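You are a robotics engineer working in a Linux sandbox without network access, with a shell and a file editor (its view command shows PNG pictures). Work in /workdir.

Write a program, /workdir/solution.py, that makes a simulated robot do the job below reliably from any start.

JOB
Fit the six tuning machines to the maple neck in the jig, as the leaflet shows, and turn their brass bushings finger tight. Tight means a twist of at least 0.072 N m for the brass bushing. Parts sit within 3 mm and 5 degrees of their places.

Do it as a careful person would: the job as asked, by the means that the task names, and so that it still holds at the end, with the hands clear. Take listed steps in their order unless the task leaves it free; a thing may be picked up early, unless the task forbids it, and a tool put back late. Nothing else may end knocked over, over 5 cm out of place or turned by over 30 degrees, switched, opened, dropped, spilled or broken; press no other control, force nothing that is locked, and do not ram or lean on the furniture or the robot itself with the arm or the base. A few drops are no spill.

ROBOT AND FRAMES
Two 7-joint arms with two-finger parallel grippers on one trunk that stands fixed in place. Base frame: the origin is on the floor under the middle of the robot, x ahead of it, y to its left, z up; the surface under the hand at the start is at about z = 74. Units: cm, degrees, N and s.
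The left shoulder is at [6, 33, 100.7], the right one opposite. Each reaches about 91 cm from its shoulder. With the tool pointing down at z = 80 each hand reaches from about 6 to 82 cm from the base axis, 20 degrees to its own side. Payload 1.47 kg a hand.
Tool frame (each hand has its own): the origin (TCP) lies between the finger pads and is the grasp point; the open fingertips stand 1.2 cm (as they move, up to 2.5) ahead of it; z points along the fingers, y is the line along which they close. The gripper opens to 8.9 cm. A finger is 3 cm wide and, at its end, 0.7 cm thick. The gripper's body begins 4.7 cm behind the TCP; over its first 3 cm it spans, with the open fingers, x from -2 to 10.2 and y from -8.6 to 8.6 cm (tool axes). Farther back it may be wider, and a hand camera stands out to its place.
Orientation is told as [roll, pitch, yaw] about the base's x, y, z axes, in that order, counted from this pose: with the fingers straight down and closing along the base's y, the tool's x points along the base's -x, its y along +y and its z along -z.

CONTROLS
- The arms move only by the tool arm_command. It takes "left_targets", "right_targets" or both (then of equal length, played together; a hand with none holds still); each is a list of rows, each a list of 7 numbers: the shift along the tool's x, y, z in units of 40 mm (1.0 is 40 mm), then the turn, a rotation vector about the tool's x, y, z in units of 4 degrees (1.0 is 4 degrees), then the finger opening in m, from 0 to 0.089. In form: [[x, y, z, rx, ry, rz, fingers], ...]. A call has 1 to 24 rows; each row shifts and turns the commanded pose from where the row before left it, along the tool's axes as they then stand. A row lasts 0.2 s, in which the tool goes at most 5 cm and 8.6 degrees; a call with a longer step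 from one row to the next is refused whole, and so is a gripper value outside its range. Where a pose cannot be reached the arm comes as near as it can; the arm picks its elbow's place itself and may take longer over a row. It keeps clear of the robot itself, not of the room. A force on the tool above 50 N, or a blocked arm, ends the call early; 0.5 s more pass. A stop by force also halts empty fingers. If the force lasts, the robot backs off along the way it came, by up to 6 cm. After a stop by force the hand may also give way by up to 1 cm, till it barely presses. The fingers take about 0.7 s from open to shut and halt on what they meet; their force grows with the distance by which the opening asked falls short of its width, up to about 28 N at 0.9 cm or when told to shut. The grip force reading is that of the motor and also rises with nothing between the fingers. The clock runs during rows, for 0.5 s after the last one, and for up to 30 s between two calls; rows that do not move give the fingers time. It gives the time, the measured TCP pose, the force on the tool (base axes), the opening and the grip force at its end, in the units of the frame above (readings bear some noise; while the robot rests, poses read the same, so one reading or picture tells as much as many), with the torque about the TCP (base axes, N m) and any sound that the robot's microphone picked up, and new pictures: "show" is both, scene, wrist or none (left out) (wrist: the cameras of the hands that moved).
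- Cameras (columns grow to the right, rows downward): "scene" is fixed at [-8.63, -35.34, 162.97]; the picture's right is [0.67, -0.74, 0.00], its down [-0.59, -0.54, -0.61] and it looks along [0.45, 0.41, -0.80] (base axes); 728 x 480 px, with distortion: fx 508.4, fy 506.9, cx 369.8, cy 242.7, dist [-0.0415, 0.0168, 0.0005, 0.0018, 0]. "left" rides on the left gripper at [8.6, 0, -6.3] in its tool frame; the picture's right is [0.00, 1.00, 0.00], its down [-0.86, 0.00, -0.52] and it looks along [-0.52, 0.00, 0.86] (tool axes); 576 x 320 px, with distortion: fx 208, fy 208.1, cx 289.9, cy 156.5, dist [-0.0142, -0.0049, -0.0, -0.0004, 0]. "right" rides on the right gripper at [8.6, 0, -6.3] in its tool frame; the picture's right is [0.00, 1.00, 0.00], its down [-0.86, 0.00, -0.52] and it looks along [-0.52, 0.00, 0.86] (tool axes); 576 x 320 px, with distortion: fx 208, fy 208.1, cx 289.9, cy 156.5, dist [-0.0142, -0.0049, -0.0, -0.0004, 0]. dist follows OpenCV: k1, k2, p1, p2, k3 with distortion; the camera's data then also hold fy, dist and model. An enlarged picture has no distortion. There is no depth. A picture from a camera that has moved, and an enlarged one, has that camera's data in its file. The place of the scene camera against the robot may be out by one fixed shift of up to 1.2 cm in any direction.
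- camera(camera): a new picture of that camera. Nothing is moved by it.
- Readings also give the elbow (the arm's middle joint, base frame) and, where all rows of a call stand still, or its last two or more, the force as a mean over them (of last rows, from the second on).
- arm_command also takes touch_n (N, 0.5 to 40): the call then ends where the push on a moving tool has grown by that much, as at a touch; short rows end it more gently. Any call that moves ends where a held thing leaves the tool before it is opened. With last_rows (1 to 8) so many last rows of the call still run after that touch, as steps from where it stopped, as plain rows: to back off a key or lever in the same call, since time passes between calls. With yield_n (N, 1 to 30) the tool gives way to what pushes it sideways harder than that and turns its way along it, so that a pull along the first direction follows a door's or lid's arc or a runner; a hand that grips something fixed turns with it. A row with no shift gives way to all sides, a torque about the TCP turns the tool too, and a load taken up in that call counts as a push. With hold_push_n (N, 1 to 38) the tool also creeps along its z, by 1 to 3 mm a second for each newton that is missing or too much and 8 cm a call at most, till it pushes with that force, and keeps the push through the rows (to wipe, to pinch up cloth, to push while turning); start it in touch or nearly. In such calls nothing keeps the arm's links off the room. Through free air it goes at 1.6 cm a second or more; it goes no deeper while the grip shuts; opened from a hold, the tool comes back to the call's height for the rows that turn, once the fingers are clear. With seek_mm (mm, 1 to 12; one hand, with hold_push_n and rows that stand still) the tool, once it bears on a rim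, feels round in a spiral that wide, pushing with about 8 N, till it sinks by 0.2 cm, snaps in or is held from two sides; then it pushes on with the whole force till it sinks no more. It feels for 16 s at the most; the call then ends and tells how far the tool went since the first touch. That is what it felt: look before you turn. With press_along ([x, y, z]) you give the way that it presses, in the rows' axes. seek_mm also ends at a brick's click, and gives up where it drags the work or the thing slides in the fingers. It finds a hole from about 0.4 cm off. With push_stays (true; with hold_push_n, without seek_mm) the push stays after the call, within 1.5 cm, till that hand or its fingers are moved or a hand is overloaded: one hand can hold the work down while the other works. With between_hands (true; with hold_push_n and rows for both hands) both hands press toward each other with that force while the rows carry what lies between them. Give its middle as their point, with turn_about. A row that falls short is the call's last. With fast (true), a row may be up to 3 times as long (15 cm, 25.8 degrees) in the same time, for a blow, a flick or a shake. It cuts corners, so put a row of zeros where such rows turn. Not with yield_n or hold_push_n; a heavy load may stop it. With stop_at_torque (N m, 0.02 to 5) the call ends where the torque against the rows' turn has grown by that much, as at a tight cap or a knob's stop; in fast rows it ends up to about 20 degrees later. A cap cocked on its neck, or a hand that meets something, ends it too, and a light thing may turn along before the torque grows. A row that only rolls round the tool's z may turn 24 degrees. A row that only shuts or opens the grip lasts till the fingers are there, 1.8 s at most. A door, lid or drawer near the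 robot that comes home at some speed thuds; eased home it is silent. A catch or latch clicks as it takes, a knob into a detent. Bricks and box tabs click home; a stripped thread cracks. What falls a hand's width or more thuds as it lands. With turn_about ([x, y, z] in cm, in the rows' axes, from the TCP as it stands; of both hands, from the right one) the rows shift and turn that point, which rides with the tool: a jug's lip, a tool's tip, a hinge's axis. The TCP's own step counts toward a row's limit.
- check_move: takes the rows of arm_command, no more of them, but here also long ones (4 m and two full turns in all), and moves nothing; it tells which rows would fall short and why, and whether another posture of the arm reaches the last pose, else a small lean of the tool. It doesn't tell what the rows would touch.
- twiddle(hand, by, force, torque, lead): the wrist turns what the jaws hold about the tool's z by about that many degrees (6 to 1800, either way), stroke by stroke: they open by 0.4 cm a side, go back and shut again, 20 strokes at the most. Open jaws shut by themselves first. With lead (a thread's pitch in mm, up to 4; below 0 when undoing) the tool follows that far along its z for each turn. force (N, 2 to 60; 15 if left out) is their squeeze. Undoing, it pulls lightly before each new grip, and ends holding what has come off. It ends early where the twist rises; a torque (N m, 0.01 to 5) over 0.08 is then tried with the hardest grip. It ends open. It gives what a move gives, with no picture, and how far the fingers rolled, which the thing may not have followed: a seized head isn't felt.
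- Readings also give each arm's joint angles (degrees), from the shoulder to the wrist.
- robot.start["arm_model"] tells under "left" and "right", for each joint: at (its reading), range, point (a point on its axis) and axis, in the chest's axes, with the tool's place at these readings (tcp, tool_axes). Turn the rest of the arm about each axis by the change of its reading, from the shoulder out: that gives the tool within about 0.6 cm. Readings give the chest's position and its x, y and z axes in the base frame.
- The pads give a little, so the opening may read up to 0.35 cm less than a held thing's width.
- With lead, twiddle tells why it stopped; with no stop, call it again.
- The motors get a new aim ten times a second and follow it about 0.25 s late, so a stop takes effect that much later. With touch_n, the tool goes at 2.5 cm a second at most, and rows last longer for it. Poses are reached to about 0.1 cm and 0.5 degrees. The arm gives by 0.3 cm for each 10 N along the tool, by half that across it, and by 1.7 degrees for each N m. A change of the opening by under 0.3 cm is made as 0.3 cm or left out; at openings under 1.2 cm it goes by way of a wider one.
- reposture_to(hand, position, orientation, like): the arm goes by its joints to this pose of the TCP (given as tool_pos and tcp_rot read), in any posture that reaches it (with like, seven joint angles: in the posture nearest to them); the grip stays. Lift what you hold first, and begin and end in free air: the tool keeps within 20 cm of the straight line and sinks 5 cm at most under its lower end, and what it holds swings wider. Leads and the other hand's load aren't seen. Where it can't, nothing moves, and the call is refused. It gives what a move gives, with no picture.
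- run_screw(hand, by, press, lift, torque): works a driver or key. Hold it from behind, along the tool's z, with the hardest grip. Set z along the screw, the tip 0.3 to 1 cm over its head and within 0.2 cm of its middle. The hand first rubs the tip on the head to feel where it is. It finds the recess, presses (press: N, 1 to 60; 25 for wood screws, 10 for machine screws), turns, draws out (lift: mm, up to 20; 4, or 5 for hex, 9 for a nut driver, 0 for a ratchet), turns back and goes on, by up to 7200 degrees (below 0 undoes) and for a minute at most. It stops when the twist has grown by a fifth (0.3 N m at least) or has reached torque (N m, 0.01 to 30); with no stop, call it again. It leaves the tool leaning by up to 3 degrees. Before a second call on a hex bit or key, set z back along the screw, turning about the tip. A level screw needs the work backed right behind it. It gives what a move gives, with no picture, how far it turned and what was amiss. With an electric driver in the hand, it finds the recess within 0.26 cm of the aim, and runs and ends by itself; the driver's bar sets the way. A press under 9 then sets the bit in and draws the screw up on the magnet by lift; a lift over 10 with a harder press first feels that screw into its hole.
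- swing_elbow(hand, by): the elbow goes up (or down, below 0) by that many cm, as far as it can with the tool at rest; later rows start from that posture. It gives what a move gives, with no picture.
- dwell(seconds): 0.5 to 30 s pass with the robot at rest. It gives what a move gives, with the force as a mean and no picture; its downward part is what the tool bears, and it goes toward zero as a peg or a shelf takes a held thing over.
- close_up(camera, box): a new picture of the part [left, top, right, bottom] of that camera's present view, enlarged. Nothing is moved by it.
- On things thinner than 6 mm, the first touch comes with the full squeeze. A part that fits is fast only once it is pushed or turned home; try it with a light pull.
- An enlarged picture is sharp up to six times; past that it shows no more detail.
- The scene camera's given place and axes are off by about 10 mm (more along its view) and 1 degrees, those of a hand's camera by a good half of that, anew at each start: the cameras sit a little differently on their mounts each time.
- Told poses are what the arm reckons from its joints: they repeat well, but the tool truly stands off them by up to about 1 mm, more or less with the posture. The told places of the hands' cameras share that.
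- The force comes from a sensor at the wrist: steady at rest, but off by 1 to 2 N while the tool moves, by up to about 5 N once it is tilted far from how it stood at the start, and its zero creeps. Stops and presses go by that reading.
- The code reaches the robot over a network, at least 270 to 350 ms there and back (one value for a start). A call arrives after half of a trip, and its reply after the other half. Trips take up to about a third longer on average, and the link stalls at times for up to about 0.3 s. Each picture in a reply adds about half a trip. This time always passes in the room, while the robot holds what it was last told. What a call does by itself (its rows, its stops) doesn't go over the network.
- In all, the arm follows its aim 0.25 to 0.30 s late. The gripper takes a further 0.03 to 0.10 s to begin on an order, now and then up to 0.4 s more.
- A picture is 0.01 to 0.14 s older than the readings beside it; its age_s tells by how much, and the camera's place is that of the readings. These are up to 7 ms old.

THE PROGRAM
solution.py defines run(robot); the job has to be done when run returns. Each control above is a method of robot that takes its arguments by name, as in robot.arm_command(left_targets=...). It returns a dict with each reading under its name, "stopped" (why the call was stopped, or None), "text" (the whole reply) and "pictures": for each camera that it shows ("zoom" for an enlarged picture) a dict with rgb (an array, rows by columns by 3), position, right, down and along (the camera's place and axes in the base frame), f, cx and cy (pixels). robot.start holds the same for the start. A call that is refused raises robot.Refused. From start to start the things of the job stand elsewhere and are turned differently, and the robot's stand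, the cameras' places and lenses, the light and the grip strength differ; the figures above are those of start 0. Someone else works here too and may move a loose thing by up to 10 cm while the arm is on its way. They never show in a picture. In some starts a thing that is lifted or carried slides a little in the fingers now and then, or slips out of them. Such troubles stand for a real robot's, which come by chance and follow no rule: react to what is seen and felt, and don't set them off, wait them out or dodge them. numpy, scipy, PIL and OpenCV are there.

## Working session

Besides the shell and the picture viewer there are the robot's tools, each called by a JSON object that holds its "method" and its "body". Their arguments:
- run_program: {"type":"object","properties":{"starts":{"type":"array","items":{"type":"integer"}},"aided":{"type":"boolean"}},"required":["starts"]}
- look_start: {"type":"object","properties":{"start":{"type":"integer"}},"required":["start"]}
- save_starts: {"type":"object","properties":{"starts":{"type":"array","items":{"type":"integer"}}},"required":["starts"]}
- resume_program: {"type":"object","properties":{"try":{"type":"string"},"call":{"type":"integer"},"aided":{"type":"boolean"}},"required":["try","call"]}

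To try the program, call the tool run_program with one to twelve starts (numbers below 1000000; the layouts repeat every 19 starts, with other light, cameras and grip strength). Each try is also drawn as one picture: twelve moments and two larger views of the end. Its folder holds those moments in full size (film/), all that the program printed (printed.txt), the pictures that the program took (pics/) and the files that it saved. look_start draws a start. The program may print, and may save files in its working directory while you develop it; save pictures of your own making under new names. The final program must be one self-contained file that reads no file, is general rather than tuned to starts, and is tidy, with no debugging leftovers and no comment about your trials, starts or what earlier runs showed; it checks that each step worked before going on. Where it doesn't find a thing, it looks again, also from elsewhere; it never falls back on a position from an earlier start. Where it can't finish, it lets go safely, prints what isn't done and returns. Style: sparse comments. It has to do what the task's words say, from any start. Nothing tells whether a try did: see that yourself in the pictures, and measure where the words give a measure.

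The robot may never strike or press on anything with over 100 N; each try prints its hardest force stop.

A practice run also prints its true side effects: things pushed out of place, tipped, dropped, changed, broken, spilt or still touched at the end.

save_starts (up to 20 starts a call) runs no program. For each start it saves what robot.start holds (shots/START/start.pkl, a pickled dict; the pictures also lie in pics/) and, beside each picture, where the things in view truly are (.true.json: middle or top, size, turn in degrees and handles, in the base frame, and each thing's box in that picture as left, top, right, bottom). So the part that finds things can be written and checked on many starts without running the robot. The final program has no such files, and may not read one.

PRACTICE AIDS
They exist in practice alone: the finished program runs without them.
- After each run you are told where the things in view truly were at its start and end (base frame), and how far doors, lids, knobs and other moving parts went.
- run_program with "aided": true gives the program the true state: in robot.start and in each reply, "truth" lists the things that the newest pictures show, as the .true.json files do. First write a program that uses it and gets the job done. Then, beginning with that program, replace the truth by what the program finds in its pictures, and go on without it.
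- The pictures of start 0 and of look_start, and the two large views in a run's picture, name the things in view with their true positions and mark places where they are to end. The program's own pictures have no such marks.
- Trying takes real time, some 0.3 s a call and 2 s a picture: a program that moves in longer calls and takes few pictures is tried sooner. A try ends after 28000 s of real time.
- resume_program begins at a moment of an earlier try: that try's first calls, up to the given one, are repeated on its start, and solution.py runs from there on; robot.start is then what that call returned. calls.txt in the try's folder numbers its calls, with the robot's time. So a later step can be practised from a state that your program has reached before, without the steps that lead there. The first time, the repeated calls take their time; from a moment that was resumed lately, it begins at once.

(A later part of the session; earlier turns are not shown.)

```bash
cd /workdir && cat src/e_room.py src/d_jig.py src/g_neck.py src/g_parts.py
```

```text
# ---------------------------------------------------------------- the room

class Solid:
    """A convex obstacle, with the distance to keep from it."""

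    def __init__(self, points, margin=0.0):
        hull = ConvexHull(points)
        self.corners, self.margin = points[hull.vertices], margin
        planes = np.unique(hull.equations.round(4), axis=0)
        self.normals, self.offsets = planes[:, :3], planes[:, 3]

    def distance(self, points):
        return (points @ self.normals.T + self.offsets).max(-1)

    def hides(self, points, eye, margin=0.0):
        """Which points lie in the solid or behind it."""
        rate = (points - eye) @ self.normals.T + 1e-9
        crossing = (margin - eye @ self.normals.T - self.offsets) / rate
        enter = np.where(rate < 0, crossing, 0).max(-1)
        return enter < np.where(rate > 0, crossing, 1).min(-1).clip(max=1)


def solids_of(shape, T, margin=0.0):
    return [Solid(carry(T, points), margin) for points in shape]


def clearance(poses, boxes, solids):
    """For each tool pose, how far at least the boxes that ride on it stay from the solids."""
    poses = np.asarray(poses)
    axes, places = poses[:, :3, :3], poses[:, :3, 3]
    middle, half = boxes.mean(1), (boxes[:, 1] - boxes[:, 0]) / 2
    least = np.full(len(poses), 9.0)
    for solid in solids:
        local = (solid.corners - places[:, None]) @ axes
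        by_box = np.maximum(boxes[:, 0] - local.max(1)[:, None], local.min(1)[:, None] - boxes[:, 1]).max(-1)
        normals = solid.normals @ axes
        offsets = places @ solid.normals.T + solid.offsets
        by_solid = (normals @ middle.T - abs(normals) @ half.T + offsets[..., None]).max(1)
        least = np.minimum(least, np.maximum(by_box, by_solid).min(1) - solid.margin)
    return least


def table_colour(view, jig):
    """The chroma of the table, which is the reddest thing around the jig."""
    points = carry(jig, at_height(grid(np.arange(-20, 8, 0.5), np.arange(-30, 25, 0.5)), 0))
    colours = chroma(view.sample(points[None], blur(view.rgb, 1)))[0][view.shows(points, 0.8)]
    return np.median(colours[colours[:, 0] < np.percentile(colours[:, 0], 15) + 0.15], 0)


def tint(view, smooth=0.8):
    """The picture's chroma, counted from the table's."""
    return chroma(blur(view.rgb, smooth)) - view.eye.table


def like_table(tints):
    return (tints[..., 0] < 0.3) & (abs(tints[..., 1]) < 0.2)


def find_table(views, jig):
    """The table's edges in the jig's frame: (near, far, right, left)."""
    chart = Chart(jig, (-45, 50), (-90, 110), 0.5)
    bare = sum(view.shows(chart.points, 1.0) & like_table(view.sample(chart.points, tint(view))) for view in views)
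    labels, _ = ndimage.label(ndimage.binary_opening(bare > 0, iterations=3))
    sizes = np.bincount(labels.ravel())
    sizes[0] = 0
    cells = chart.local[(sizes > 0.1 * sizes.max())[labels]]
    return tuple(np.percentile(cells[:, :2], [0.3, 99.7], axis=0).T.ravel())


SHEET_MARKS = marks_on(SHEET, LIGHT_INSIDE, 1.2, 1.0)
SHEET_MARKS = SHEET_MARKS[SHEET_MARKS[:, 2] < 14]


def find_leaflet(views, jig):
    """The pose behind the jig at which the sheet's border is lightest against what lies outside it."""
    places = grid(np.arange(5, 22, 0.7), np.arange(-25, 45, 0.8), [0])
    plate = Solid(carry(jig, JIG[0]))
    best = (0.0, None)
    for angle in np.arange(-15, 16, 2.5):
        score = 0
        for view in views:
            light = np.log(blur(view.rgb[..., 2], 0.7) + 20).astype(np.float32)
            inner, outer = (carry(jig, places[:, None] + carry(yawed(angle), SHEET_MARKS[::2, :3]
                                                               + side * SHEET_MARKS[::2, 6:9])) for side in (0.5, -0.7))
            seen = view.shows(inner, 0.8) & ~plate.hides(outer, spot(view.camera))
            score = score + (np.clip(view.sample(inner, light) - view.sample(outer, light), -0.3, 0.6) * seen).sum(1)
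        if score.max() > best[0]:
            best = (score.max(), jig @ shift(places[score.argmax()]) @ yawed(angle))
    return best


class Room:
    """What is known of the table and the things on it."""

    def __init__(self):
        self.jig = self.leaflet = self.neck = self.edges = None
        self.parts, self.clutter, self.columns = [], [], []

    def furniture(self):
        """The jig, and the leaflet and the wall with room to spare."""
        if self.jig is None:
            return []
        solids = solids_of(JIG, self.jig)
        if self.leaflet is not None:
            solids += solids_of(LEAFLET, self.leaflet, 1.0)
        if self.edges is not None:
            far = self.edges[1]
            solids += solids_of([prism(rectangle(far, far + 50, -200, 200), -50, 150)], self.jig)
        return solids

    def solids(self, but=None):
        things = [thing for thing in self.parts + [self.neck] if thing is not None and thing is not but]
        return self.furniture() + self.columns + self.clutter + [solid for thing in things for solid in thing.solids]

    def table(self):
        return solids_of([prism(rectangle(-200, 200, -200, 200), -5, 0)], self.jig, -0.2)

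    def on_table(self, points, margin=0.0):
        near, far, right, left = self.edges
        x, y, _ = np.moveaxis(carry(inv(self.jig), points), -1, 0)
        return (x > near + margin) & (x < far - margin) & (y > right + margin) & (y < left - margin)


# ---------------------------------------------------------------- the jig

POCKET_MARKS = np.vstack([marks_on(at_height(p, FLOOR), RED_INSIDE, 0.35, 0.3) for p in POCKETS])
PLATE_MARKS = marks_on(at_height(PLATE, PLATE_TOP), RED_OUTSIDE, 0.4, 0.5)


def jig_marks(eye):
    """A pocket's floor ends at the foot of a wall that faces the camera, else at the top of the wall."""
    marks = POCKET_MARKS.copy()
    facing = (unit(eye - marks[:, :3]) * marks[:, 6:9]).sum(1)
    marks[facing < 0, 2] = PLATE_TOP
    rim = PLATE_MARKS[((eye - PLATE_MARKS[:, :3]) * PLATE_MARKS[:, 6:9]).sum(1) > 0]
    return np.vstack([marks[(facing > 0) | (facing < -0.15)], rim])


def draw_jig(stamp, T):
    def outline(points):
        return carry(T, at_height(points, 0))

    pattern = 1 - stamp.fill(outline(PLATE))
    for pocket in POCKETS:
        stamp.fill(outline(pocket), 1.0, pattern)
    return pattern, stamp.fill(outline(PLATE * 1.12))


def find_jig(view, around, radius):
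    chart = Chart(shift(around[0], around[1], TABLE + 2.7), (-radius, radius), (-radius, radius), 0.2)
    score, T = best_match(view, chart, np.log(view.rgb[..., 0] + 15), draw_jig, np.arange(-16, 17, 4), 11.4)
    return score, None if T is None else shift(0, 0, -2.7) @ T


# ---------------------------------------------------------------- finding the neck

HOLE_MARKS = np.vstack([marks_on(HOLE + (x, y, 0), DARK_INSIDE, 0.3) for x, y in POSTS])
HEAD_MARKS = marks_on(at_height(HEAD, HEAD_TOP - 0.05), LIGHT_INSIDE, 0.3, 0.4)
HEAD_MARKS = HEAD_MARKS[HEAD_MARKS[:, 1] < 7.5]
BOARD_MARKS = marks_on(at_height(BOARD, BOARD_TOP), ANY_EDGE, 0.5, 0.4)
BOARD_MARKS = BOARD_MARKS[BOARD_MARKS[:, 1] > 9]


class Neck:
    name = "neck"
    shape = NECK
    anchor = middle = np.array([0, BALANCE, BOARD_TOP])
    opening, widths = 6.4, (4.3, 5.1)

    @staticmethod
    def marks(eye):
        """The head's outline counts only where no side wall shows below it."""
        back = ((eye - HEAD_MARKS[:, :3]) * HEAD_MARKS[:, 6:9]).sum(1) > 0
        return np.vstack([HOLE_MARKS, HEAD_MARKS[back], BOARD_MARKS])


def draw_neck(stamp, T):
    def outline(points):
        return carry(T @ shift(0, -21.5, 0), at_height(points, 0))

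    pattern = stamp.fill(outline(BOARD), 0.6, stamp.fill(outline(HEAD)))
    return pattern, cv2.dilate((pattern > 0).astype(np.float32), np.ones((7, 7)))


def find_neck(view, room):
    """Where the neck lies on the table, if it is in view: (score, pose)."""
    near, far, right, left = room.edges
    chart = Chart(room.jig @ shift(0, 0, 2), (near - 4, far), (right, left), 0.5)
    tints = np.clip(tint(view)[..., 0], 0, 0.6)
    score, T = best_match(view, chart, tints, draw_neck, np.arange(0, 360, 4), 31, room.furniture())
    return score, None if T is None else T @ shift(0, -21.5, -2)


# ---------------------------------------------------------------- the small parts

def resting(shape, down):
    """The pose of a thing that lies on a level plane with that side of it down."""
    T = swing(unit(np.array(down, float)) + (1e-6, 0, 0), -UP)
    return shift(0, 0, -foot(shape, T)) @ T


def foot(shape, T):
    return carry(T, np.vstack(shape))[:, 2].min()


def outline_marks(shape, index, eye, kind, spacing):
    """Marks on the outline of one of a thing's solids, where the others leave it free."""
    marks = marks_on(silhouette(shape[index], eye), kind, spacing)
    for other in shape[:index] + shape[index + 1:]:
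        marks = marks[~covered(marks[:, :3], other, eye)]
    return marks


class Tuner:
    name = "tuning machine"
    shape = [KEY] + CHROME
    anchor, middle, handle = KEY.mean(0), np.array([0.2, 1.3, 1.2]), np.array([0, 0, 2.95])
    radius, seed_size, spins = 5.2, (0.42, 1.2, 5.5), (0,)
    opening, widths = 1.8, (0.4, 1.0)
    sides = [(1, 0, 0), (-1, 0, 0), (0, -1, 0), (0, -1, 0.25), (1, -0.2, 0.27), (-1, 0.15, 0.27), (0, 0.8, 0.8)]
    rests = [np.eye(4)] + [resting([KEY] + CHROME, side) for side in sides]

    @staticmethod
    def signal(view):
        return np.clip(tint(view)[..., 0], 0, 0.5)

    @staticmethod
    def seeds(view):
        tints, light = tint(view), blur(view.rgb[..., 1], 1.0)
        table = np.median(light[like_table(tints)]) if like_table(tints).any() else 60
        return (tints[..., 0] > 0.3) & (tints[..., 1] < 0.15) & (light > 1.1 * table)

    @staticmethod
    def paint(T):
        """Chrome shows the table on its sides."""
        case, post, stem = (carry(T, solid) for solid in CHROME)
        top = case[case[:, 2] > case[:, 2].max() - 0.6]
        return [(case, 0.25), (stem, 0.7), (top, 0.9), (carry(T, KEY), 1.0), (post, 0.45)]

    @staticmethod
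    def marks(eye):
        marks = [outline_marks(Tuner.shape, 0, eye, LIGHT_INSIDE, 0.16)]
        if eye[2] > POST_TOP + 3:
            face = marks_on(at_height(CASE, 1.2), ANY_EDGE, 0.25, 0.08)
            marks += [face[~covered(face[:, :3], CHROME[1], eye, 0.15)], marks_on(ring(0.205, POST_TOP), ANY_EDGE, 0.08)]
        else:
            marks += [outline_marks(Tuner.shape, k, eye, ANY_EDGE, 0.25) for k in (1, 2)]
        return np.vstack(marks)


class Bushing:
    name = "bushing"
    shape = BRASS
    anchor = middle = handle = np.array([0, 0, 0.92])
    radius, seed_size, spins = 1.5, (0.3, 0.7, 3.8), (0, 20, 40)
    opening, widths = 2.3, (0.7, 1.85)
    rests = [resting(BRASS, side) for side in ((0, 0, -1), (0, 0, 1), (0, -1, -0.35), (0, -1, 0.35))]

    @staticmethod
    def signal(view):
        return np.clip(tint(view)[..., 1], 0.2, 0.7)

    @staticmethod
    def seeds(view):
        return ndimage.binary_fill_holes(tint(view)[..., 1] > 0.47)

    @staticmethod
    def paint(T):
        return [(carry(T, solid), 1.0) for solid in BRASS]

    @staticmethod
    def marks(eye):
        marks = [outline_marks(BRASS, k, eye, YELLOW_INSIDE, 0.09) for k in range(3)]
        rise = unit(eye)[2]
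        if abs(rise) > 0.35:
            marks.append(marks_on(ring(0.31, BUSHING_TOP if rise > 0 else 0), ANY_EDGE, 0.08))
            marks.append(marks_on(HEXAGON if rise > 0 else ring(0.43, 0), ANY_EDGE, 0.12, 0.06 if rise > 0 else 0))
        return np.vstack(marks)


class Part:
    """A loose thing at a known pose; place is the number of its post once it is fitted."""

    def __init__(self, kind, pose, score=0.0):
        self.kind, self.score, self.place, self.failures = kind, score, None, 0
        self.put(pose)

    def put(self, pose):
        self.pose, self.solids = pose, solids_of(self.kind.shape, pose)
        self.anchor, self.middle = carry(pose, self.kind.anchor), carry(pose, self.kind.middle)


def sightings(view, kind):
    """Directions from the camera to the patches that may be such a part."""
    core, least, most = kind.seed_size
    eye = spot(view.camera)
    scale = view.picture["f"] / (eye[2] - TABLE - 1) * abs(view.camera[2, 2])
    disc = cv2.getStructuringElement(cv2.MORPH_ELLIPSE, (int(core * scale) * 2 + 1,) * 2)
    _, _, stats, middles = cv2.connectedComponentsWithStats(
        cv2.morphologyEx(kind.seeds(view).astype(np.uint8), cv2.MORPH_OPEN, disc))
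    rays = []
    for area, middle in zip(stats[1:, 4], middles[1:]):
        ray = view.ray(middle)
        point = level_point(eye, ray, TABLE + 1)
        size = area / view.scale(point) ** 2 * (ray @ view.camera[:3, 2])
        if ray[2] < -0.3 and least < size < most and view.shows(point, 0.5):
            rays.append(ray)
    return rays


def level_point(eye, ray, z):
    return eye + ray * (z - eye[2]) / ray[2]


def likeness(view, kind, poses):
    """For each pose of a part, how well its painted picture correlates with the view."""
    middle = carry(poses[0], kind.anchor)
    look = swing(UP, unit(spot(view.camera) - middle))
    chart = Chart(shift(middle) @ look, (-kind.radius, kind.radius), (-kind.radius, kind.radius), kind.radius / 32)
    laid, seen = view.sample(chart.points, kind.signal(view)), view.shows(chart.points, 0.2)
    distance = norm(spot(view.camera) - middle)
    scores = []
    for T in poses:
        pattern = np.zeros(chart.shape, np.float32)
        for solid, tone in kind.paint(T):
            local = carry(inv(chart.T), solid)
            flat = (local[:, :2] * distance / (distance - local[:, 2:])).astype(np.float32)
            chart.fill(cv2.convexHull(flat)[:, 0], tone, pattern)
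        near = (cv2.dilate(pattern, np.ones((9, 9))) > 0) & seen
        a, b = blur(pattern, 0.7)[near], laid[near]
        scores.append(np.corrcoef(a, b)[0, 1] if len(a) > 50 and a.std() * b.std() > 1e-6 else 0.0)
    return np.array(scores)


def anchored(kind, rest, point, step=10):
    """A resting pose turned every way about its anchor."""
    return [shift(point) @ yawed(angle) @ shift(-carry(rest, kind.anchor)) @ rest for angle in range(0, 360, step)]


def spot_parts(view, kind, room):
    """Parts that a view shows wholly, taken to stand upright on the table."""
    eye, parts = spot(view.camera), []
    screens = room.furniture() + [solid for part in room.parts + [room.neck] for solid in part.solids
                                  if part.kind is Neck or part.place is not None]
    for ray in sightings(view, kind):
        point = level_point(eye, ray, room.jig[2, 3] + kind.anchor[2])
        if room.on_table(point, 0.5) and not any(solid.hides(point, eye, 0.3 - solid.margin) for solid in screens):
            poses = anchored(kind, kind.rests[0], point, 10 if kind is Tuner else 360)
            scores = likeness(view, kind, poses)
            pose = poses[scores.argmax()]
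            parts.append(Part(kind, pose, scores.max() * view.shows(carry(pose, np.vstack(kind.shape)), 0.3).mean()))
    kept = []
    for part in sorted(parts, key=lambda part: -part.score):
        if part.score > 0.45 and not any(overlap(part, other) for other in kept):
            kept.append(part)
    return kept


def overlap(a, b):
    return min(solid.distance(p.anchor) for p, q in ((a, b), (b, a)) for solid in q.solids) < 0.9


def meeting(views, kind, point):
    """Where the views' sightings nearest to the point cross."""
    weights, sums = 0.01 * np.eye(3), 0.01 * point
    for view in views:
        eye = spot(view.camera)
        ray = min(sightings(view, kind), key=lambda ray: norm(np.cross(ray, point - eye)), default=None)
        if ray is not None and norm(np.cross(ray, point - eye)) < 2.5:
            across = np.eye(3) - np.outer(ray, ray)
            weights, sums = weights + across, sums + across @ eye
    return np.linalg.solve(weights, sums)


def identify(views, kind, point):
    """The way a part lies near that point, from two or more views: (pose, how well it fits)."""
    best = (None, 0.0)
    for rest, start in itertools.product(kind.rests, (meeting(views, kind, point), point)):
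        poses = anchored(kind, rest, start)
        pose = poses[sum(likeness(view, kind, poses) for view in views).argmax()]
        for spin in kind.spins:
            found, share = fit(views, kind.marks, pose @ yawed(spin), [0.5, 0.5, 0.5, 4, 4, 12],
                               [0.35, 0.25, 0.15, 0.1, 0.06], kind.anchor)
            if share > best[1]:
                best = (found, share)
        if best[1] > 0.87:
            break
    return best


def settled(kind, T, floor):
    """The pose levelled and set on the table or the peg board, where it is near to that."""
    if min(tilt(T), 180 - tilt(T)) < 6:
        pivot = shift(carry(T, kind.middle))
        T = pivot @ swing(T[:3, 2], np.sign(T[2, 2]) * UP) @ inv(pivot) @ T
    height = foot(kind.shape, T) - floor
    return shift(0, 0, next((level - height for level in (0, PEG_BOARD) if abs(level - height) < 0.45), 0)) @ T


def peg_boards(view, room):
    """Patches of bare wood on the table, as obstacles."""
    near, far, right, left = room.edges
    chart = Chart(room.jig @ shift(0, 0, PEG_BOARD), (near + 0.5, far - 1), (right + 1, left - 1), 0.4)
    tints = view.sample(chart.points, tint(view))
    wood = view.shows(chart.points, 1.0) & (tints[..., 0] > 0.22) & (tints[..., 1] > 0.15)
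    for solid in room.furniture() + room.neck.solids:
        wood &= ~solid.hides(chart.points, spot(view.camera), 1.0)
    labels, count = ndimage.label(ndimage.binary_opening(wood, np.ones((7, 7))))
    return [Solid(prism(chart.points[labels == k], room.jig[2, 3] - 1, room.jig[2, 3] + PEG_BOARD - 0.3))
            for k in range(1, count + 1)]
```

```bash
cd /workdir && cat src/c_view.py; cat dev/lg.sh dev/ed.py dev/data.py dev/mont.py dev/mock.py dev/t7.py dev/t8.py
```

```text
# ---------------------------------------------------------------- pictures

def fingertip(opening):
    """How far the fingertips stand ahead of the TCP."""
    return float(np.interp(opening, [0, 0.6, 2, 3.5, 5, 7, 8.9], [2.42, 2.46, 2.5, 2.42, 2.25, 1.85, 1.2]))


def finger_boxes(opening):
    """(low corner, high corner) of the parts of both fingers, in the tool frame."""
    half, tip = opening / 2, fingertip(opening)
    one = [((-1.5, half, tip - 6), (1.5, half + 0.7, tip)),
           ((-1.5, half, tip - 6), (1.5, half + 1.45, tip - 2.4)),
           ((-1.9, half + 0.3, tip - 9), (1.9, half + 4.1, tip - 5.0))]
    other = [((a[0], -b[1], a[2]), (b[0], -a[1], b[2])) for a, b in one]
    return np.array(one + other)


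def camera_pose(picture):
    u, _, vt = np.linalg.svd(np.stack([picture["right"], picture["down"], picture["along"]], 1))
    T = shift(picture["position"])
    T[:3, :3] = u @ vt
    return T


class View:
    """A picture from a hand camera, with the place it was taken from."""

    def __init__(self, picture, eye, opening):
        self.picture, self.eye, self.opening = picture, eye, opening
        self.rgb = picture["rgb"].astype(np.float32)
        self.told = camera_pose(picture)
        self.tool = self.told @ inv(eye.mount)

    @property
    def camera(self):
        return self.told @ nudge(self.eye.error)

    def pixels(self, local):
        p = self.picture
        depth = np.maximum(local[..., 2], 0.5)
        x, y = local[..., 0] / depth, local[..., 1] / depth
        if "dist" in p:
            k1, k2, p1, p2, k3 = p["dist"]
            r2 = np.minimum(x * x + y * y, 3.5)
            gain = 1 + r2 * (k1 + r2 * (k2 + r2 * k3))
            x, y = (x * gain + 2 * p1 * x * y + p2 * (r2 + 2 * x * x),
                    y * gain + 2 * p2 * x * y + p1 * (r2 + 2 * y * y))
        return np.stack([p["cx"] + p["f"] * x, p["cy"] + p.get("fy", p["f"]) * y], -1)

    def project(self, points):
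        return self.pixels(carry(inv(self.camera), points))

    def ray(self, pixel):
        p, local = self.picture, np.array([0.0, 0.0, 1.0])
        for _ in range(6):
            local[:2] += (pixel - self.pixels(local)) / p["f"]
        return self.camera[:3, :3] @ unit(local)

    def scale(self, point):
        """Pixels for each cm at that point."""
        return self.picture["f"] / max(carry(inv(self.camera), point)[2], 1.0)

    def shows(self, points, margin=0.1):
        """Which of the points lie in the picture and not behind a finger."""
        uv = self.project(points)
        rows, columns = self.rgb.shape[:2]
        seen = (uv[..., 0] > 2) & (uv[..., 0] < columns - 3) & (uv[..., 1] > 2) & (uv[..., 1] < rows - 3)
        start = carry(inv(self.tool), spot(self.camera))
        way = carry(inv(self.tool), points) - start + 1e-9
        for low, high in finger_boxes(self.opening):
            a, b = (low - margin - start) / way, (high + margin - start) / way
            enter, leave = np.minimum(a, b).max(-1), np.maximum(a, b).min(-1)
            seen &= ~((enter < leave) & (enter < 1))
        return seen

    def sample(self, points, image=None):
        uv = self.project(points).astype(np.float32)
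        return cv2.remap(self.rgb if image is None else image, uv[..., 0], uv[..., 1], cv2.INTER_LINEAR,
                         borderMode=cv2.BORDER_REPLICATE)


class Eye:
    """A hand camera: its told mount in the tool frame, and how far the true one is from that."""

    def __init__(self, picture, tool):
        self.lens = {key: value for key, value in picture.items() if key != "rgb"}
        self.rows, self.columns = picture["rgb"].shape[:2]
        self.mount = inv(tool) @ camera_pose(picture)
        self.error = np.zeros(6)
        self.table = None

    def box(self, tool, point, width):
        """The part of the picture that spans that width around a point."""
        x, y, depth = carry(inv(tool @ self.mount @ nudge(self.error)), point)
        size = np.array([self.columns, self.rows])
        half = size / 2 * np.clip(width * self.lens["f"] / depth / self.columns, 1 / 6, 1)
        middle = np.array([self.lens["cx"], self.lens["cy"]]) + self.lens["f"] * np.array([x, y]) / depth
        middle = np.clip(middle, half, size - half)
        return [int(round(v)) for v in (*(middle - half), *(middle + half))]


class Chart:
    """A grid of cells on the xy plane of a pose; rows run along its x."""

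    def __init__(self, T, xs, ys, cell):
        self.T, self.cell, self.corner = T, cell, np.array([xs[0], ys[0]], float)
        x, y = np.meshgrid(np.arange(xs[0], xs[1], cell), np.arange(ys[0], ys[1], cell), indexing="ij")
        self.local = np.stack([x, y, 0 * x], -1)
        self.points = carry(T, self.local)
        self.shape = x.shape

    def point(self, row, column):
        return carry(self.T, np.r_[self.corner + self.cell * np.array([row, column]), 0])

    def fill(self, outline, value=1.0, image=None):
        image = np.zeros(self.shape, np.float32) if image is None else image
        corners = ((np.asarray(outline)[:, :2] - self.corner) / self.cell)[:, ::-1]
        return cv2.fillPoly(image, [np.round(corners * 16).astype(np.int32)], value, shift=4)


def blur(image, sigma):
    return cv2.GaussianBlur(image, (0, 0), sigma)


def chroma(rgb):
    """log(green / red) and log(green / blue); a colour cast only offsets them."""
    logs = np.log(rgb + 8.0)
    return np.stack([logs[..., 1] - logs[..., 0], logs[..., 1] - logs[..., 2]], -1)


def best_match(view, chart, image, draw, angles, radius, screens=()):
    """Where a drawn pattern best correlates with a view laid on the chart: (score, pose)."""
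    laid = view.sample(chart.points, image)
    seen = view.shows(chart.points, 0.5).astype(np.float32)
    for solid in screens:
        seen[solid.hides(chart.points - 1.5 * UP, spot(view.camera), 0.3)] = 0
    if seen.sum() < 100:
        return 0.0, None
    laid = (laid - laid[seen > 0].mean()) * seen
    stamp = Chart(np.eye(4), (-radius, radius + 1e-6), (-radius, radius + 1e-6), chart.cell)

    def correlate(a, b):
        return cv2.filter2D(a, -1, b, borderType=cv2.BORDER_CONSTANT)

    best = (0.0, None)
    for angle in angles:
        pattern, area = draw(stamp, yawed(angle))
        pattern = blur(pattern, 1.0) * area
        count = np.maximum(correlate(seen, area), 1)
        s, t = correlate(laid, area), correlate(seen, pattern)
        spread = (np.maximum(correlate(laid ** 2, area) - s * s / count, 0.003 * count)
                  * np.maximum(correlate(seen, pattern ** 2) - t * t / count, 0.003 * count))
        score = (correlate(laid, pattern) - s * t / count) / np.sqrt(spread) * np.sqrt(count / area.sum())
        row, column = np.unravel_index(score.argmax(), score.shape)
        if score[row, column] > best[0]:
            best = (float(score[row, column]), shift(chart.point(row, column)) @ attitude(chart.T) @ yawed(angle))
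    return best


# ---------------------------------------------------------------- fitting outlines to edges

ANY_EDGE, LIGHT_INSIDE, DARK_INSIDE, RED_INSIDE, RED_OUTSIDE, YELLOW_INSIDE = range(6)


def marks_on(loop, kind, spacing, inset=0.0):
    """Rows of (point, tangent, inward direction, kind of edge) along a closed loop."""
    loop = np.asarray(loop, float)
    ahead = np.roll(loop, -1, 0)
    axis = unit(np.cross(loop - loop.mean(0), ahead - loop.mean(0)).sum(0))
    rows, run = [], 0.0
    for a, b in zip(loop, ahead):
        length = norm(b - a) - 2 * inset
        count = int((run + length) / spacing) - int(run / spacing) if length > 0 else 0
        run += max(length, 0)
        along = unit(b - a)
        for k in range(count):
            rows.append(np.r_[a + along * (inset + length * (k + 0.5) / count), along, np.cross(axis, along), kind])
    return np.array(rows).reshape(-1, 10)


def flatten(points, eye):
    """Points as seen from the eye, on a plane square to the line of sight."""
    look = unit(points.mean(0) - eye) if points.ndim > 1 else unit(points - eye)
    local = (points - eye) @ swing(UP, look)[:3, :3]
    return (local[:, :2] / local[:, 2:]).astype(np.float32)


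def silhouette(solid, eye):
    return solid[cv2.convexHull(flatten(solid, eye) * 1000, returnPoints=False)[:, 0]]


def covered(points, solid, eye, margin=0.03):
    """Which points appear inside the outline of a convex solid, or within the margin of it."""
    flat = flatten(np.vstack([solid, points]), eye) * float(norm(solid.mean(0) - eye))
    hull = cv2.convexHull(flat[:len(solid)])
    return np.array([cv2.pointPolygonTest(hull, (float(u), float(v)), True) > -margin
                     for u, v in flat[len(solid):]], bool)


def find_edges(view, T, marks, reach):
    """For each mark in view: its point, the nearby edge's pixel, the normal there and whether there is one."""
    points = carry(T, marks[:, :3])
    seen = view.shows(points)
    marks, points = marks[seen], points[seen]
    if len(marks) == 0:
        return np.zeros((0, 3)), np.zeros((0, 2)), np.zeros((0, 2)), np.zeros(0, bool)
    uv = view.project(points)
    tangent = unit(view.project(points + 0.01 * marks[:, 3:6] @ T[:3, :3].T) - uv)
    inward = view.project(points + 0.01 * marks[:, 6:9] @ T[:3, :3].T) - uv
    normal = np.c_[-tangent[:, 1], tangent[:, 0]]
    normal *= np.where((normal * inward).sum(1) < 0, -1, 1)[:, None]
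    span = max(reach * view.scale(points.mean(0)), 2.0)
    steps = np.arange(-np.ceil(span) - 2, np.ceil(span) + 2.1, 0.5)
    lines = uv[:, None] + normal[:, None] * steps[None, :, None]
    profile = 0
    for side in (-1, 0, 1):
        q = (lines + side * tangent[:, None]).astype(np.float32)
        profile = profile + cv2.remap(view.rgb, q[..., 0], q[..., 1], cv2.INTER_CUBIC,
                                      borderMode=cv2.BORDER_REPLICATE) / 3
    slope = 2 * ndimage.gaussian_filter1d(profile, 1.6, axis=1, order=1)
    level = profile.mean(1, keepdims=True) + 8
    yellow = (slope[..., 1] / level[..., 1] - slope[..., 2] / level[..., 2]) * level[..., 1]
    strengths = np.stack([norm(slope, axis=2) / 1.5, slope.mean(2), -slope.mean(2), slope[..., 0], -slope[..., 0], yellow])
    strength = strengths[marks[:, 9].astype(int), np.arange(len(marks))]
    peak = (strength >= np.roll(strength, 1, 1)) & (strength >= np.roll(strength, -1, 1)) & (abs(steps) <= span)
    worth = np.where(peak, np.sqrt(np.maximum(strength, 0)) * np.exp(-0.5 * (steps / span) ** 2), 0)
    at = np.clip(worth.argmax(1), 1, len(steps) - 2)
    before, top, after = (strength[np.arange(len(marks)), at + k] for k in (-1, 0, 1))
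    offset = steps[at] + 0.5 * np.clip(0.5 * (before - after) / np.minimum(before - 2 * top + after, -1e-6), -1, 1)
    found = (worth.max(1) > 0) & (top > 1.2 + 0.012 * profile.mean((1, 2)))
    return marks[:, :3], uv + normal * offset[:, None], normal, found


def fit(views, marks_of, T, slack, reaches, about=(0, 0, 0), eye=None, axes=np.eye(4), screens=()):
    """Move a thing's pose until its marks lie on edges in all views: (pose, share of marks that do).

    slack says how far it may shift along and turn about the axes; with eye, the camera's mount is fitted too.
    """
    pivot = shift(carry(T, about)) @ attitude(axes)
    relative = inv(pivot) @ T
    slack = np.r_[slack, [0.6] * 6 if eye else []]
    values = np.r_[np.zeros(6), eye.error if eye else []]

    def moved(x):
        return pivot @ nudge(x) @ relative

    def edges(view, pose, reach):
        camera = spot(view.camera)
        marks = marks_of(carry(inv(pose), camera))
        for solid in screens:
            marks = marks[~solid.hides(carry(pose, marks[:, :3]), camera, solid.margin)]
        return find_edges(view, pose, marks, reach)

    def misses(x, found):
        pose = moved(x)
        if eye:
            eye.error = x[6:]
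        return np.concatenate([((view.project(carry(pose, points)) - edge) * normal).sum(1)[ok]
                               for view, (points, edge, normal, ok) in zip(views, found)])

    share = 0.0
    scale = np.mean([view.scale(spot(pivot)) for view in views])
    for reach in reaches:
        found = [edges(view, moved(values), reach) for view in views]
        for _ in range(4):
            miss = misses(values, found)
            if len(miss) < 12:
                return T, 0.0
            weight = 1 / (1 + (miss / max(0.5, reach * scale / 3)) ** 2)
            slopes = np.stack([(misses(values + 1e-3 * step, found) - miss) / 1e-3 for step in np.eye(len(values))], 1)
            weighted = slopes.T * weight / max(1.0, reach * scale / 3) ** 2
            values = values - np.linalg.solve(weighted @ slopes + np.diag(1 / slack ** 2),
                                              weighted @ miss + values / slack ** 2)
        share = (abs(misses(values, found)) < max(1.0, 0.04 * scale)).sum() / sum(len(f[3]) for f in found)
    return moved(values), float(share)


#!/bin/bash
# lg.sh run from to [nomv]
awk -v a=$2 -v b=$3 '$1>=a && $1<=b' /workdir/runs/$1/log.txt | { [ -n "$4" ] && grep -v '   mv' || cat; } | sed -e 's/J [-0-9 ]*w/w/' -e 's/; the commanded.*//' -e "s/('mapl'[^)]*) *//" -e 's/stopped in row/row/' -e 's/  */ /g' | grep -v 'truth *$' | cut -c1-190
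def sub(path, old, new):
    path='/workdir/src/'+path if not path.startswith('/') else path
    s=open(path).read(); assert s.count(old)==1, (path, s.count(old), old); open(path,'w').write(s.replace(old,new))
from sol import *
import pickle,glob,time,sys
def load(path):
    d=pickle.load(open(path,'rb')); eyes={}
    for h,v in d['eyes'].items():
        e=Eye.__new__(Eye); vars(e).update(v); eyes[h]=e
    for r in d['log']:
        p=dict(r['picture']); p['rgb']=cv2.imdecode(p['rgb'],1); r['view']=View(p,eyes[r['hand']],r['opening'])
    d['eyes']=eyes; room=Room(); vars(room).update(d['room']); d['room']=room; d['name']=path.split('/')[-2]
    return d
def sheet(ims,cols,out='/tmp/m.png',scale=1):
    ims=[cv2.resize(np.clip(i,0,255).astype(np.uint8),None,fx=scale,fy=scale,interpolation=cv2.INTER_AREA) for i in ims]
    ims=[np.dstack([i]*3) if i.ndim==2 else i for i in ims]
    h=max(i.shape[0] for i in ims); w=max(i.shape[1] for i in ims)
    M=np.zeros((h*((len(ims)+cols-1)//cols),w*cols,3),np.uint8)
    for k,i in enumerate(ims): M[k//cols*h:k//cols*h+i.shape[0],k%cols*w:k%cols*w+i.shape[1]]=i
    cv2.imwrite(out,M[...,::-1])
import sys
from PIL import Image, ImageDraw
def mont(out, files, cols=2, rot=0, scale=1.0, label=True):
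    ims=[Image.open(f).convert("RGB").rotate(rot) for f in files]
    ims=[i.resize((int(i.width*scale),int(i.height*scale)),Image.LANCZOS) for i in ims]
    w=max(i.width for i in ims); h=max(i.height for i in ims)
    rows=(len(ims)+cols-1)//cols
    M=Image.new("RGB",(w*cols,h*rows))
    for k,i in enumerate(ims):
        if label: ImageDraw.Draw(i).text((3,3),files[k].split("/")[-1],fill=(255,255,0))
        M.paste(i,((k%cols)*w,(k//cols)*h))
    M.save(out)
if __name__=="__main__":
    out=sys.argv[1]; cols=int(sys.argv[2]); rot=int(sys.argv[3]); scale=float(sys.argv[4])
    mont(out, sys.argv[5:], cols, rot, scale)
from layouts import *
class Mock:
    def __init__(self,s):
        self.start=pickle.load(open(f'/workdir/shots/{s}/start.pkl','rb')); self.r={k:v for k,v in self.start.items() if k!='pictures'}
        self.T={h:start_view(self.start,h).tool for h in('left','right')}; self.rows=0; self.calls=0
    def arm_command(self,**k):
        self.calls+=1
        for h in self.T:
            for r in k.get(h+'_targets',[]):
                assert norm(r[:3])*4<=5 and norm(r[3:6])*4<=8.6,r
                self.T[h]=self.T[h]@shift(np.array(r[:3])*4)@turn(np.array(r[3:6])*4); self.r[h+'_grip_width']=r[6]*100; self.rows+=1
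            self.r[h+'_tool_pos']=spot(self.T[h]).tolist(); self.r[h+'_tcp_rot']=tool_angles(self.T[h])[::-1].tolist()
        return dict(self.r)
def setup(s):
    m=Mock(s); job=Job(m); job.room.jig,views=job.find_the_jig()
    for v in views: v.eye.table=table_colour(v,job.room.jig)
    job.map_room(views); return m,job
if __name__=='__main__':
  Arm.snap=lambda self,*a,**k:None
  for s in range(19):
    m,job=setup(s); t=time.time(); out=[]
    for arm in job.arms:
        job.use(arm).fingers(2.2); mid=carry(job.room.jig,(0,0,PLATE_TOP))
        for yaw,pitch in ((0, 14), (90, 22), (90, -14), (-90, -8), (-90, 14)):
            try: arm.look(mid,22,yaw*arm.side,pitch,30); a=tool_angles(arm.pose); out.append('%d/%d/%d'%(a[0],a[1],norm(spot(arm.pose@arm.eye.mount)-mid)))
            except Trouble as e: out.append(str(e))
        arm.look(carry(job.room.jig, (-2, 28 * arm.side + 10, 0)), 40, 0, 12, 200); out.append('|')
    print(s,spot(job.room.jig)[:2].round(),*out,m.rows,'%.1f'%(time.time()-t))
from mock import *
for s in range(19):
    m,job=setup(s); J=job.room.jig; out=[]
    for arm in job.arms:
        out.append('%s slack %s'%(arm.name[0],[round(arm.slack(tool_pose(carry(J,(x,y,7.9)),0)),1) for x,y in ((0,0),(2.1,3.8),(2.1,-3.8))]))
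    T=[tool_pose(carry(J,(2.1,0,7.8)),y) for y in range(0,360,10)]
    print(s,spot(J)[:2].round(1),*out,'leaflet',(inv(J)@job.room.leaflet)[:2,3].round(1),'min clear %.1f'%clearance(T,HAND,job.room.furniture()[len(JIG):]).min())
import sys; sys.path.insert(0,'/workdir/dev')
from mock import *
import time
exec(open('/workdir/dev/spy.py').read().split('import io,base64,zlib')[1].split('STOP_AT=None')[0].join(['import io,base64,zlib','']))
m,job=setup(8)
st=thaw(open('/workdir/runs/017_start8/state_229.txt').read())
job.room=st['room']
for a in job.arms: a.room=job.room; a.jig=job.room.jig
for p in job.loose(Bushing):
    t=time.time(); solids=job.room.solids(p)
    goals=job.room.jig@shift(*POSTS[0],BED)@shift(0,0,THREAD_START+0.4)@np.array([yawed(a) for a in range(0,360,15)])
    h=job.best_hold(p,fitting_holds(p),0.2,lambda arm,grip:arm.fits(goals@inv(grip),2.3,solids))
    print(p.middle.round(1), h and (h[0].name,spot(h[1]).round(2),tool_angles(h[1]).round()),time.time()-t)
p=job.loose(Bushing)[0]
for k in range(4):
  for kind in (Bushing,Tuner):
   for rest in kind.rests[k::4]:
    p=Part(kind,shift(40,-20,74.2)@yawed(30)@rest)
    t=time.time(); h=job.best_hold(p,righting_holds(p),0.05,lambda arm,grip:job.free_place(arm,p,grip) is not None)
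    if h:
        g=inv(h[1])@p.pose; D=job.free_place(h[0],p,g)
        print(kind.name,'%.0f'%tilt(p.pose),h[0].name,tool_angles(h[1]).round(),carry(g,kind.handle).round(2),'->',tool_angles(D).round(),'%.0f'%tilt(D@g),'%.1f s'%(time.time()-t))
    else: print(kind.name,tilt(p.pose),None)
print(job.sweep(job.right,carry(job.room.jig,(2.1,3.8,5.5))))
```

```bash
cd /workdir && cat dev/vis.py; dev/lg.sh 018_start0 255 300
```

```text
import numpy as np, cv2, pickle
from scipy.spatial.transform import Rotation as Rot
from scipy.optimize import least_squares
from scipy import ndimage as ndi
def load(p): return pickle.load(open(p,'rb'))
def campose(pic, m=np.zeros(6)):
    A=np.stack([pic['right'],pic['down'],pic['along']],1)
    u,_,vt=np.linalg.svd(A); A=u@vt
    return pic['position']+A@m[:3], A@Rot.from_rotvec(m[3:6],degrees=True).as_matrix()
def proj(pic,P,m=np.zeros(6)):
    c,A=campose(pic,m); d=(np.asarray(P,float)-c)@A
    x=d[...,0]/d[...,2]; y=d[...,1]/d[...,2]
    if 'dist' in pic:
        k1,k2,p1,p2,k3=pic['dist']; r2=x*x+y*y; s=1+k1*r2+k2*r2*r2+k3*r2**3
        x,y=x*s+2*p1*x*y+p2*(r2+2*x*x), y*s+p1*(r2+2*y*y)+2*p2*x*y
    fs=1+(m[6] if len(m)>6 else 0)
    return np.stack([pic['cx']+fs*pic['f']*x,pic['cy']+fs*pic.get('fy',pic['f'])*y],-1)
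def ray(pic,uv,m=np.zeros(6)):
    c,A=campose(pic,m); uv=np.asarray(uv,float); fs=1+(m[6] if len(m)>6 else 0)
    d=np.stack([(uv[...,0]-pic['cx'])/pic['f']/fs,(uv[...,1]-pic['cy'])/pic.get('fy',pic['f'])/fs,np.ones(uv.shape[:-1])],-1)@A.T
    return c,d
def onplane(pic,uv,z,m=np.zeros(6)):
    c,d=ray(pic,uv,m); return c+d*((z-c[2])/d[...,2])[...,None]
def rectify(pic,o,ex,ey,w,h,res,m=np.zeros(6)):
    u=(np.arange(int(w/res))+0.5)*res-w/2; v=h/2-(np.arange(int(h/res))+0.5)*res
    P=np.asarray(o,float)+u[None,:,None]*np.asarray(ex,float)+v[:,None,None]*np.asarray(ey,float)
    q=proj(pic,P,m).astype(np.float32)
    return cv2.remap(pic['rgb'],q[...,0],q[...,1],cv2.INTER_CUBIC)
def grid(im,w,h,res,step=0.5):
    im=im.copy(); ov=im.copy()
    for k in range(-100,100):
        x=int(round((k*step+w/2)/res-0.5)); y=int(round((h/2-k*step)/res-0.5))
        col=(0,255,0) if k==0 else ((0,255,255) if k%2==0 else (0,120,255))
        cv2.line(ov,(x,0),(x,im.shape[0]),col,1); cv2.line(ov,(0,y),(im.shape[1],y),col,1)
    return cv2.addWeighted(im,0.65,ov,0.35,0)
def wr(p,im): cv2.imwrite(p,im[...,::-1])
 257 mv r [ 51.87 -15.98 85.89] [152.2 -0.1 0.1] u-48 w 2.28 F [-0.5, -1.1, 0.0] M [0.16, -0.09, 0.01] miss [ 0.05 -0.03 -0.01] 
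 257 pic 46 inspect
 257 identify tuning machine [45, 46] 0.94 [ 52.17 -14.66 74.2 ] y112.5 t0.4 foot 74.20
 260 mv r [ 52.21 -14.7 81.75] [112.2 0.2 0.3] u-90 w 1.79 F [-0.4, -0.6, 0.4] M [0.09, -0.08, 0.0] miss [ 0.04 -0.05 -0.05] 
 260 pic 47 pick
 260 fit pick [47] 0.94 [ 52.13 -14.6 74.17] y113.4 t0.0 d [-0.03 0.03 0. ] [-0. 0. 0.9]
 261 mv r [ 52.11 -14.6 81.08] [113.4 -0.4 -0.1] u-88 w 1.79 F [-0.6, -0.9, 0.5] M [0.13, -0.09, 0.01] miss [-0.02 -0. -0.02] 
 263 mv r [ 52.12 -14.6 78.81] [113.4 0.2 0.2] u-89 w 1.79 F [-0.6, -0.8, 0.3] M [0.11, -0.1, 0.01] miss [-0.01 -0. 0.01] 
 264 mv r [ 52.1 -14.61 78.79] [113.4 0.2 0.2] u-89 w 0.55 F [-0.3, -0.7, 0.5] M [0.11, -0.06, 0.01] miss [-0.02 -0.01 -0.02] 
 266 mv r [ 52.09 -14.6 81.8 ] [113.4 0.2 0.2] u-89 w 0.55 F [-0.5, -1.0, -0.5] M [0.14, -0.09, 0.01] miss [-0.02 0. 0. ] 
 270 mv r [45.56 -0.61 86.13] [-90.2 0.4 0.3] u51 w 0.55 F [0.0, -0.9, 0.0] M [0.13, -0.01, 0.0] miss [-0.05 0.05 -0.06] 
 270 truth ('tuni', [47.1, -0.8, 83.3], -91.0, 0)
 270 pic 48 fit_tuner
 270 fit gauge [48] 0.94 [45.62 -0.71 81.59] y-89.4 t0.4 d [-0.08 -0. -0. ] [-0.1 -0.2 -0.7]
 272 mv r [45.58 -0.61 85.82] [-90.6 0.4 0.4] u50 w 0.55 F [-0.2, -0.8, -0.2] M [0.11, -0.04, 0.01] miss [-0.04 -0.04 0.03] 
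 274 mv r [45.59 -0.6 82.12] [-90.6 0.4 0.4] u50 w 0.55 F [-0.4, -1.0, 0.1] M [0.13, -0.05, 0.01] miss [-0.03 -0.03 0.03] 
 274 truth ('tuni', [47.1, -0.8, 79.3], -92.0, 0)
 274 pic 49 fit_tuner
 274 fit gauge [49] 0.92 [45.62 -0.68 77.51] y-90.0 t0.5 d [-0. 0. -0.] [-0.1 -0. 0.1]
 274 fit sight_jig [49] 1.00 [43.51 3.11 74.17] y-0.1 t0.0 d [-0.01 -0.03 0. ] [-0. -0. -0.1]
 276 mv r [45.62 -0.58 81.89] [-90.6 0.4 -0.4] u51 w 0.55 F [-0.4, -0.7, 0.3] M [0.1, -0.07, 0.01] miss [ 0.01 0.03 -0.05] 
 277 mv r [45.6 -0.57 82.02] [-90.6 0.4 0.4] u50 w 0.55 F [-0.3, -0.7, 0.2] M [0.11, -0.04, 0.01] miss [-0.01 0.04 0.08] 
 278 mv r [45.63 -0.61 81.97] [-90.6 0.4 -0.3] u51 w 0.55 F [0.2, -0.7, -0.1] M [0.12, -0.01, 0.0] miss [0.02 0. 0.03] 
 280 mv r [45.64 -0.64 81.56] [-90.6 0.4 0. ] u51 w 0.55 F [-0.4, -1.0, 0.7] M [0.08, -0.04, 0.0] miss [ 0.03 -0.03 0.77] ["row 6 (right hand): the force on the tool changed by as much as wa
 281 mv r [45.62 -0.66 82.1 ] [-90.6 0.4 0. ] u51 w 0.55 F [-0.4, -0.6, -0.4] M [0.07, -0.06, 0.01] miss [-0.02 -0.02 0.04] 
 281 truth ('tuni', [47.1, -0.9, 79.2], -92.0, 0)
 281 pic 50 fit_tuner
 281 fit gauge [50] 0.92 [45.65 -0.71 77.47] y-90.0 t0.1 d [ 0. 0. -0.] [-0. -0. 0.]
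 281 fit sight_jig [50] 1.00 [43.52 3.12 74.17] y-0.1 t0.0 d [ 0. -0.02 0. ] [-0. -0. -0.1]
 283 mv r [45.53 -0.57 81.93] [-90.6 0.4 0. ] u50 w 0.55 F [-0.2, -0.9, -0.1] M [0.13, -0.03, 0.01] miss [-0.09 0.03 -0.01] 
 284 mv r [45.7 -0.58 81.93] [-90.6 0.4 0. ] u50 w 0.55 F [-0.5, -1.0, -0.3] M [0.15, -0.08, 0.0] miss [ 0.08 0.02 -0.01] 
 285 mv r [45.61 -0.66 81.93] [-90.6 0.4 0. ] u50 w 0.55 F [-0.5, -1.0, -0.4] M [0.15, -0.07, 0.0] miss [-0.01 -0.06 -0.01] 
 287 mv r [45.61 -0.63 81.52] [-90.6 0.4 0. ] u50 w 0.55 F [-0.9, -1.2, 0.1] M [0.14, -0.13, 0.02] miss [-0.01 -0.03 0.73] ["row 6 (right hand): the force on the tool changed by as much as w
 288 mv r [45.59 -0.63 82.07] [-90.6 0.4 0. ] u50 w 0.55 F [-0.3, -0.9, 0.1] M [0.14, -0.06, 0.01] miss [-0.02 0. 0.05] 
 288 truth ('tuni', [47.1, -0.8, 79.2], -92.0, 0)
 288 pic 51 fit_tuner
 288 fit gauge [51] 0.92 [45.63 -0.68 77.45] y-90.0 t0.2 d [ 0. -0. -0.] [-0. 0. -0.]
 288 fit sight_jig [51] 0.99 [43.52 3.13 74.17] y-0.1 t0.0 d [ 0.01 -0.01 0. ] [-0. -0. -0.1]
 289 mv r [45.57 -0.6 81.91] [-90.6 0.4 0. ] u50 w 0.55 F [-0.2, -1.0, -0.2] M [0.15, -0.03, 0.01] miss [-0.05 -0.01 -0.03] 
 290 mv r [45.65 -0.55 82.02] [-90.6 0.4 0. ] u50 w 0.55 F [-0.3, -0.8, 0.2] M [0.11, -0.05, 0.02] miss [0.03 0.04 0.08] 
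 291 mv r [45.65 -0.54 81.88] [-90.6 0.4 0. ] u50 w 0.55 F [-0.4, -0.9, 0.2] M [0.14, -0.06, 0.01] miss [ 0.03 0.05 -0.06] 
 293 mv r [45.64 -0.63 81.59] [-90.6 0.4 0. ] u50 w 0.55 F [-0.5, -1.2, 0.5] M [0.12, -0.07, 0.01] miss [ 0.02 -0.04 0.8 ] ["row 6 (right hand): the force on the tool changed by as much as w
 294 mv r [45.62 -0.63 82.11] [-90.6 0.4 0. ] u50 w 0.55 F [-0.5, -1.1, -0.3] M [0.15, -0.08, 0.01] miss [-0.02 0. 0.02] 
 294 PRINT the tuning machine does not go into its pocket; trying again
 296 mv r [45.62 -0.55 85.48] [-90.6 0.4 0. ] u50 w 0.55 F [-0.3, -0.7, -0.6] M [0.09, -0.04, 0.0] miss [ 0. 0.08 -0.02] 
 298 mv r [ 37.22 -11.66 80.81] [-86.9 -0.2 0. ] u59 w 0.55 F [-0.2, -0.6, 0.2] M [0.09, -0.03, 0.01] miss [ 0.01 -0.02 0.01] 
```

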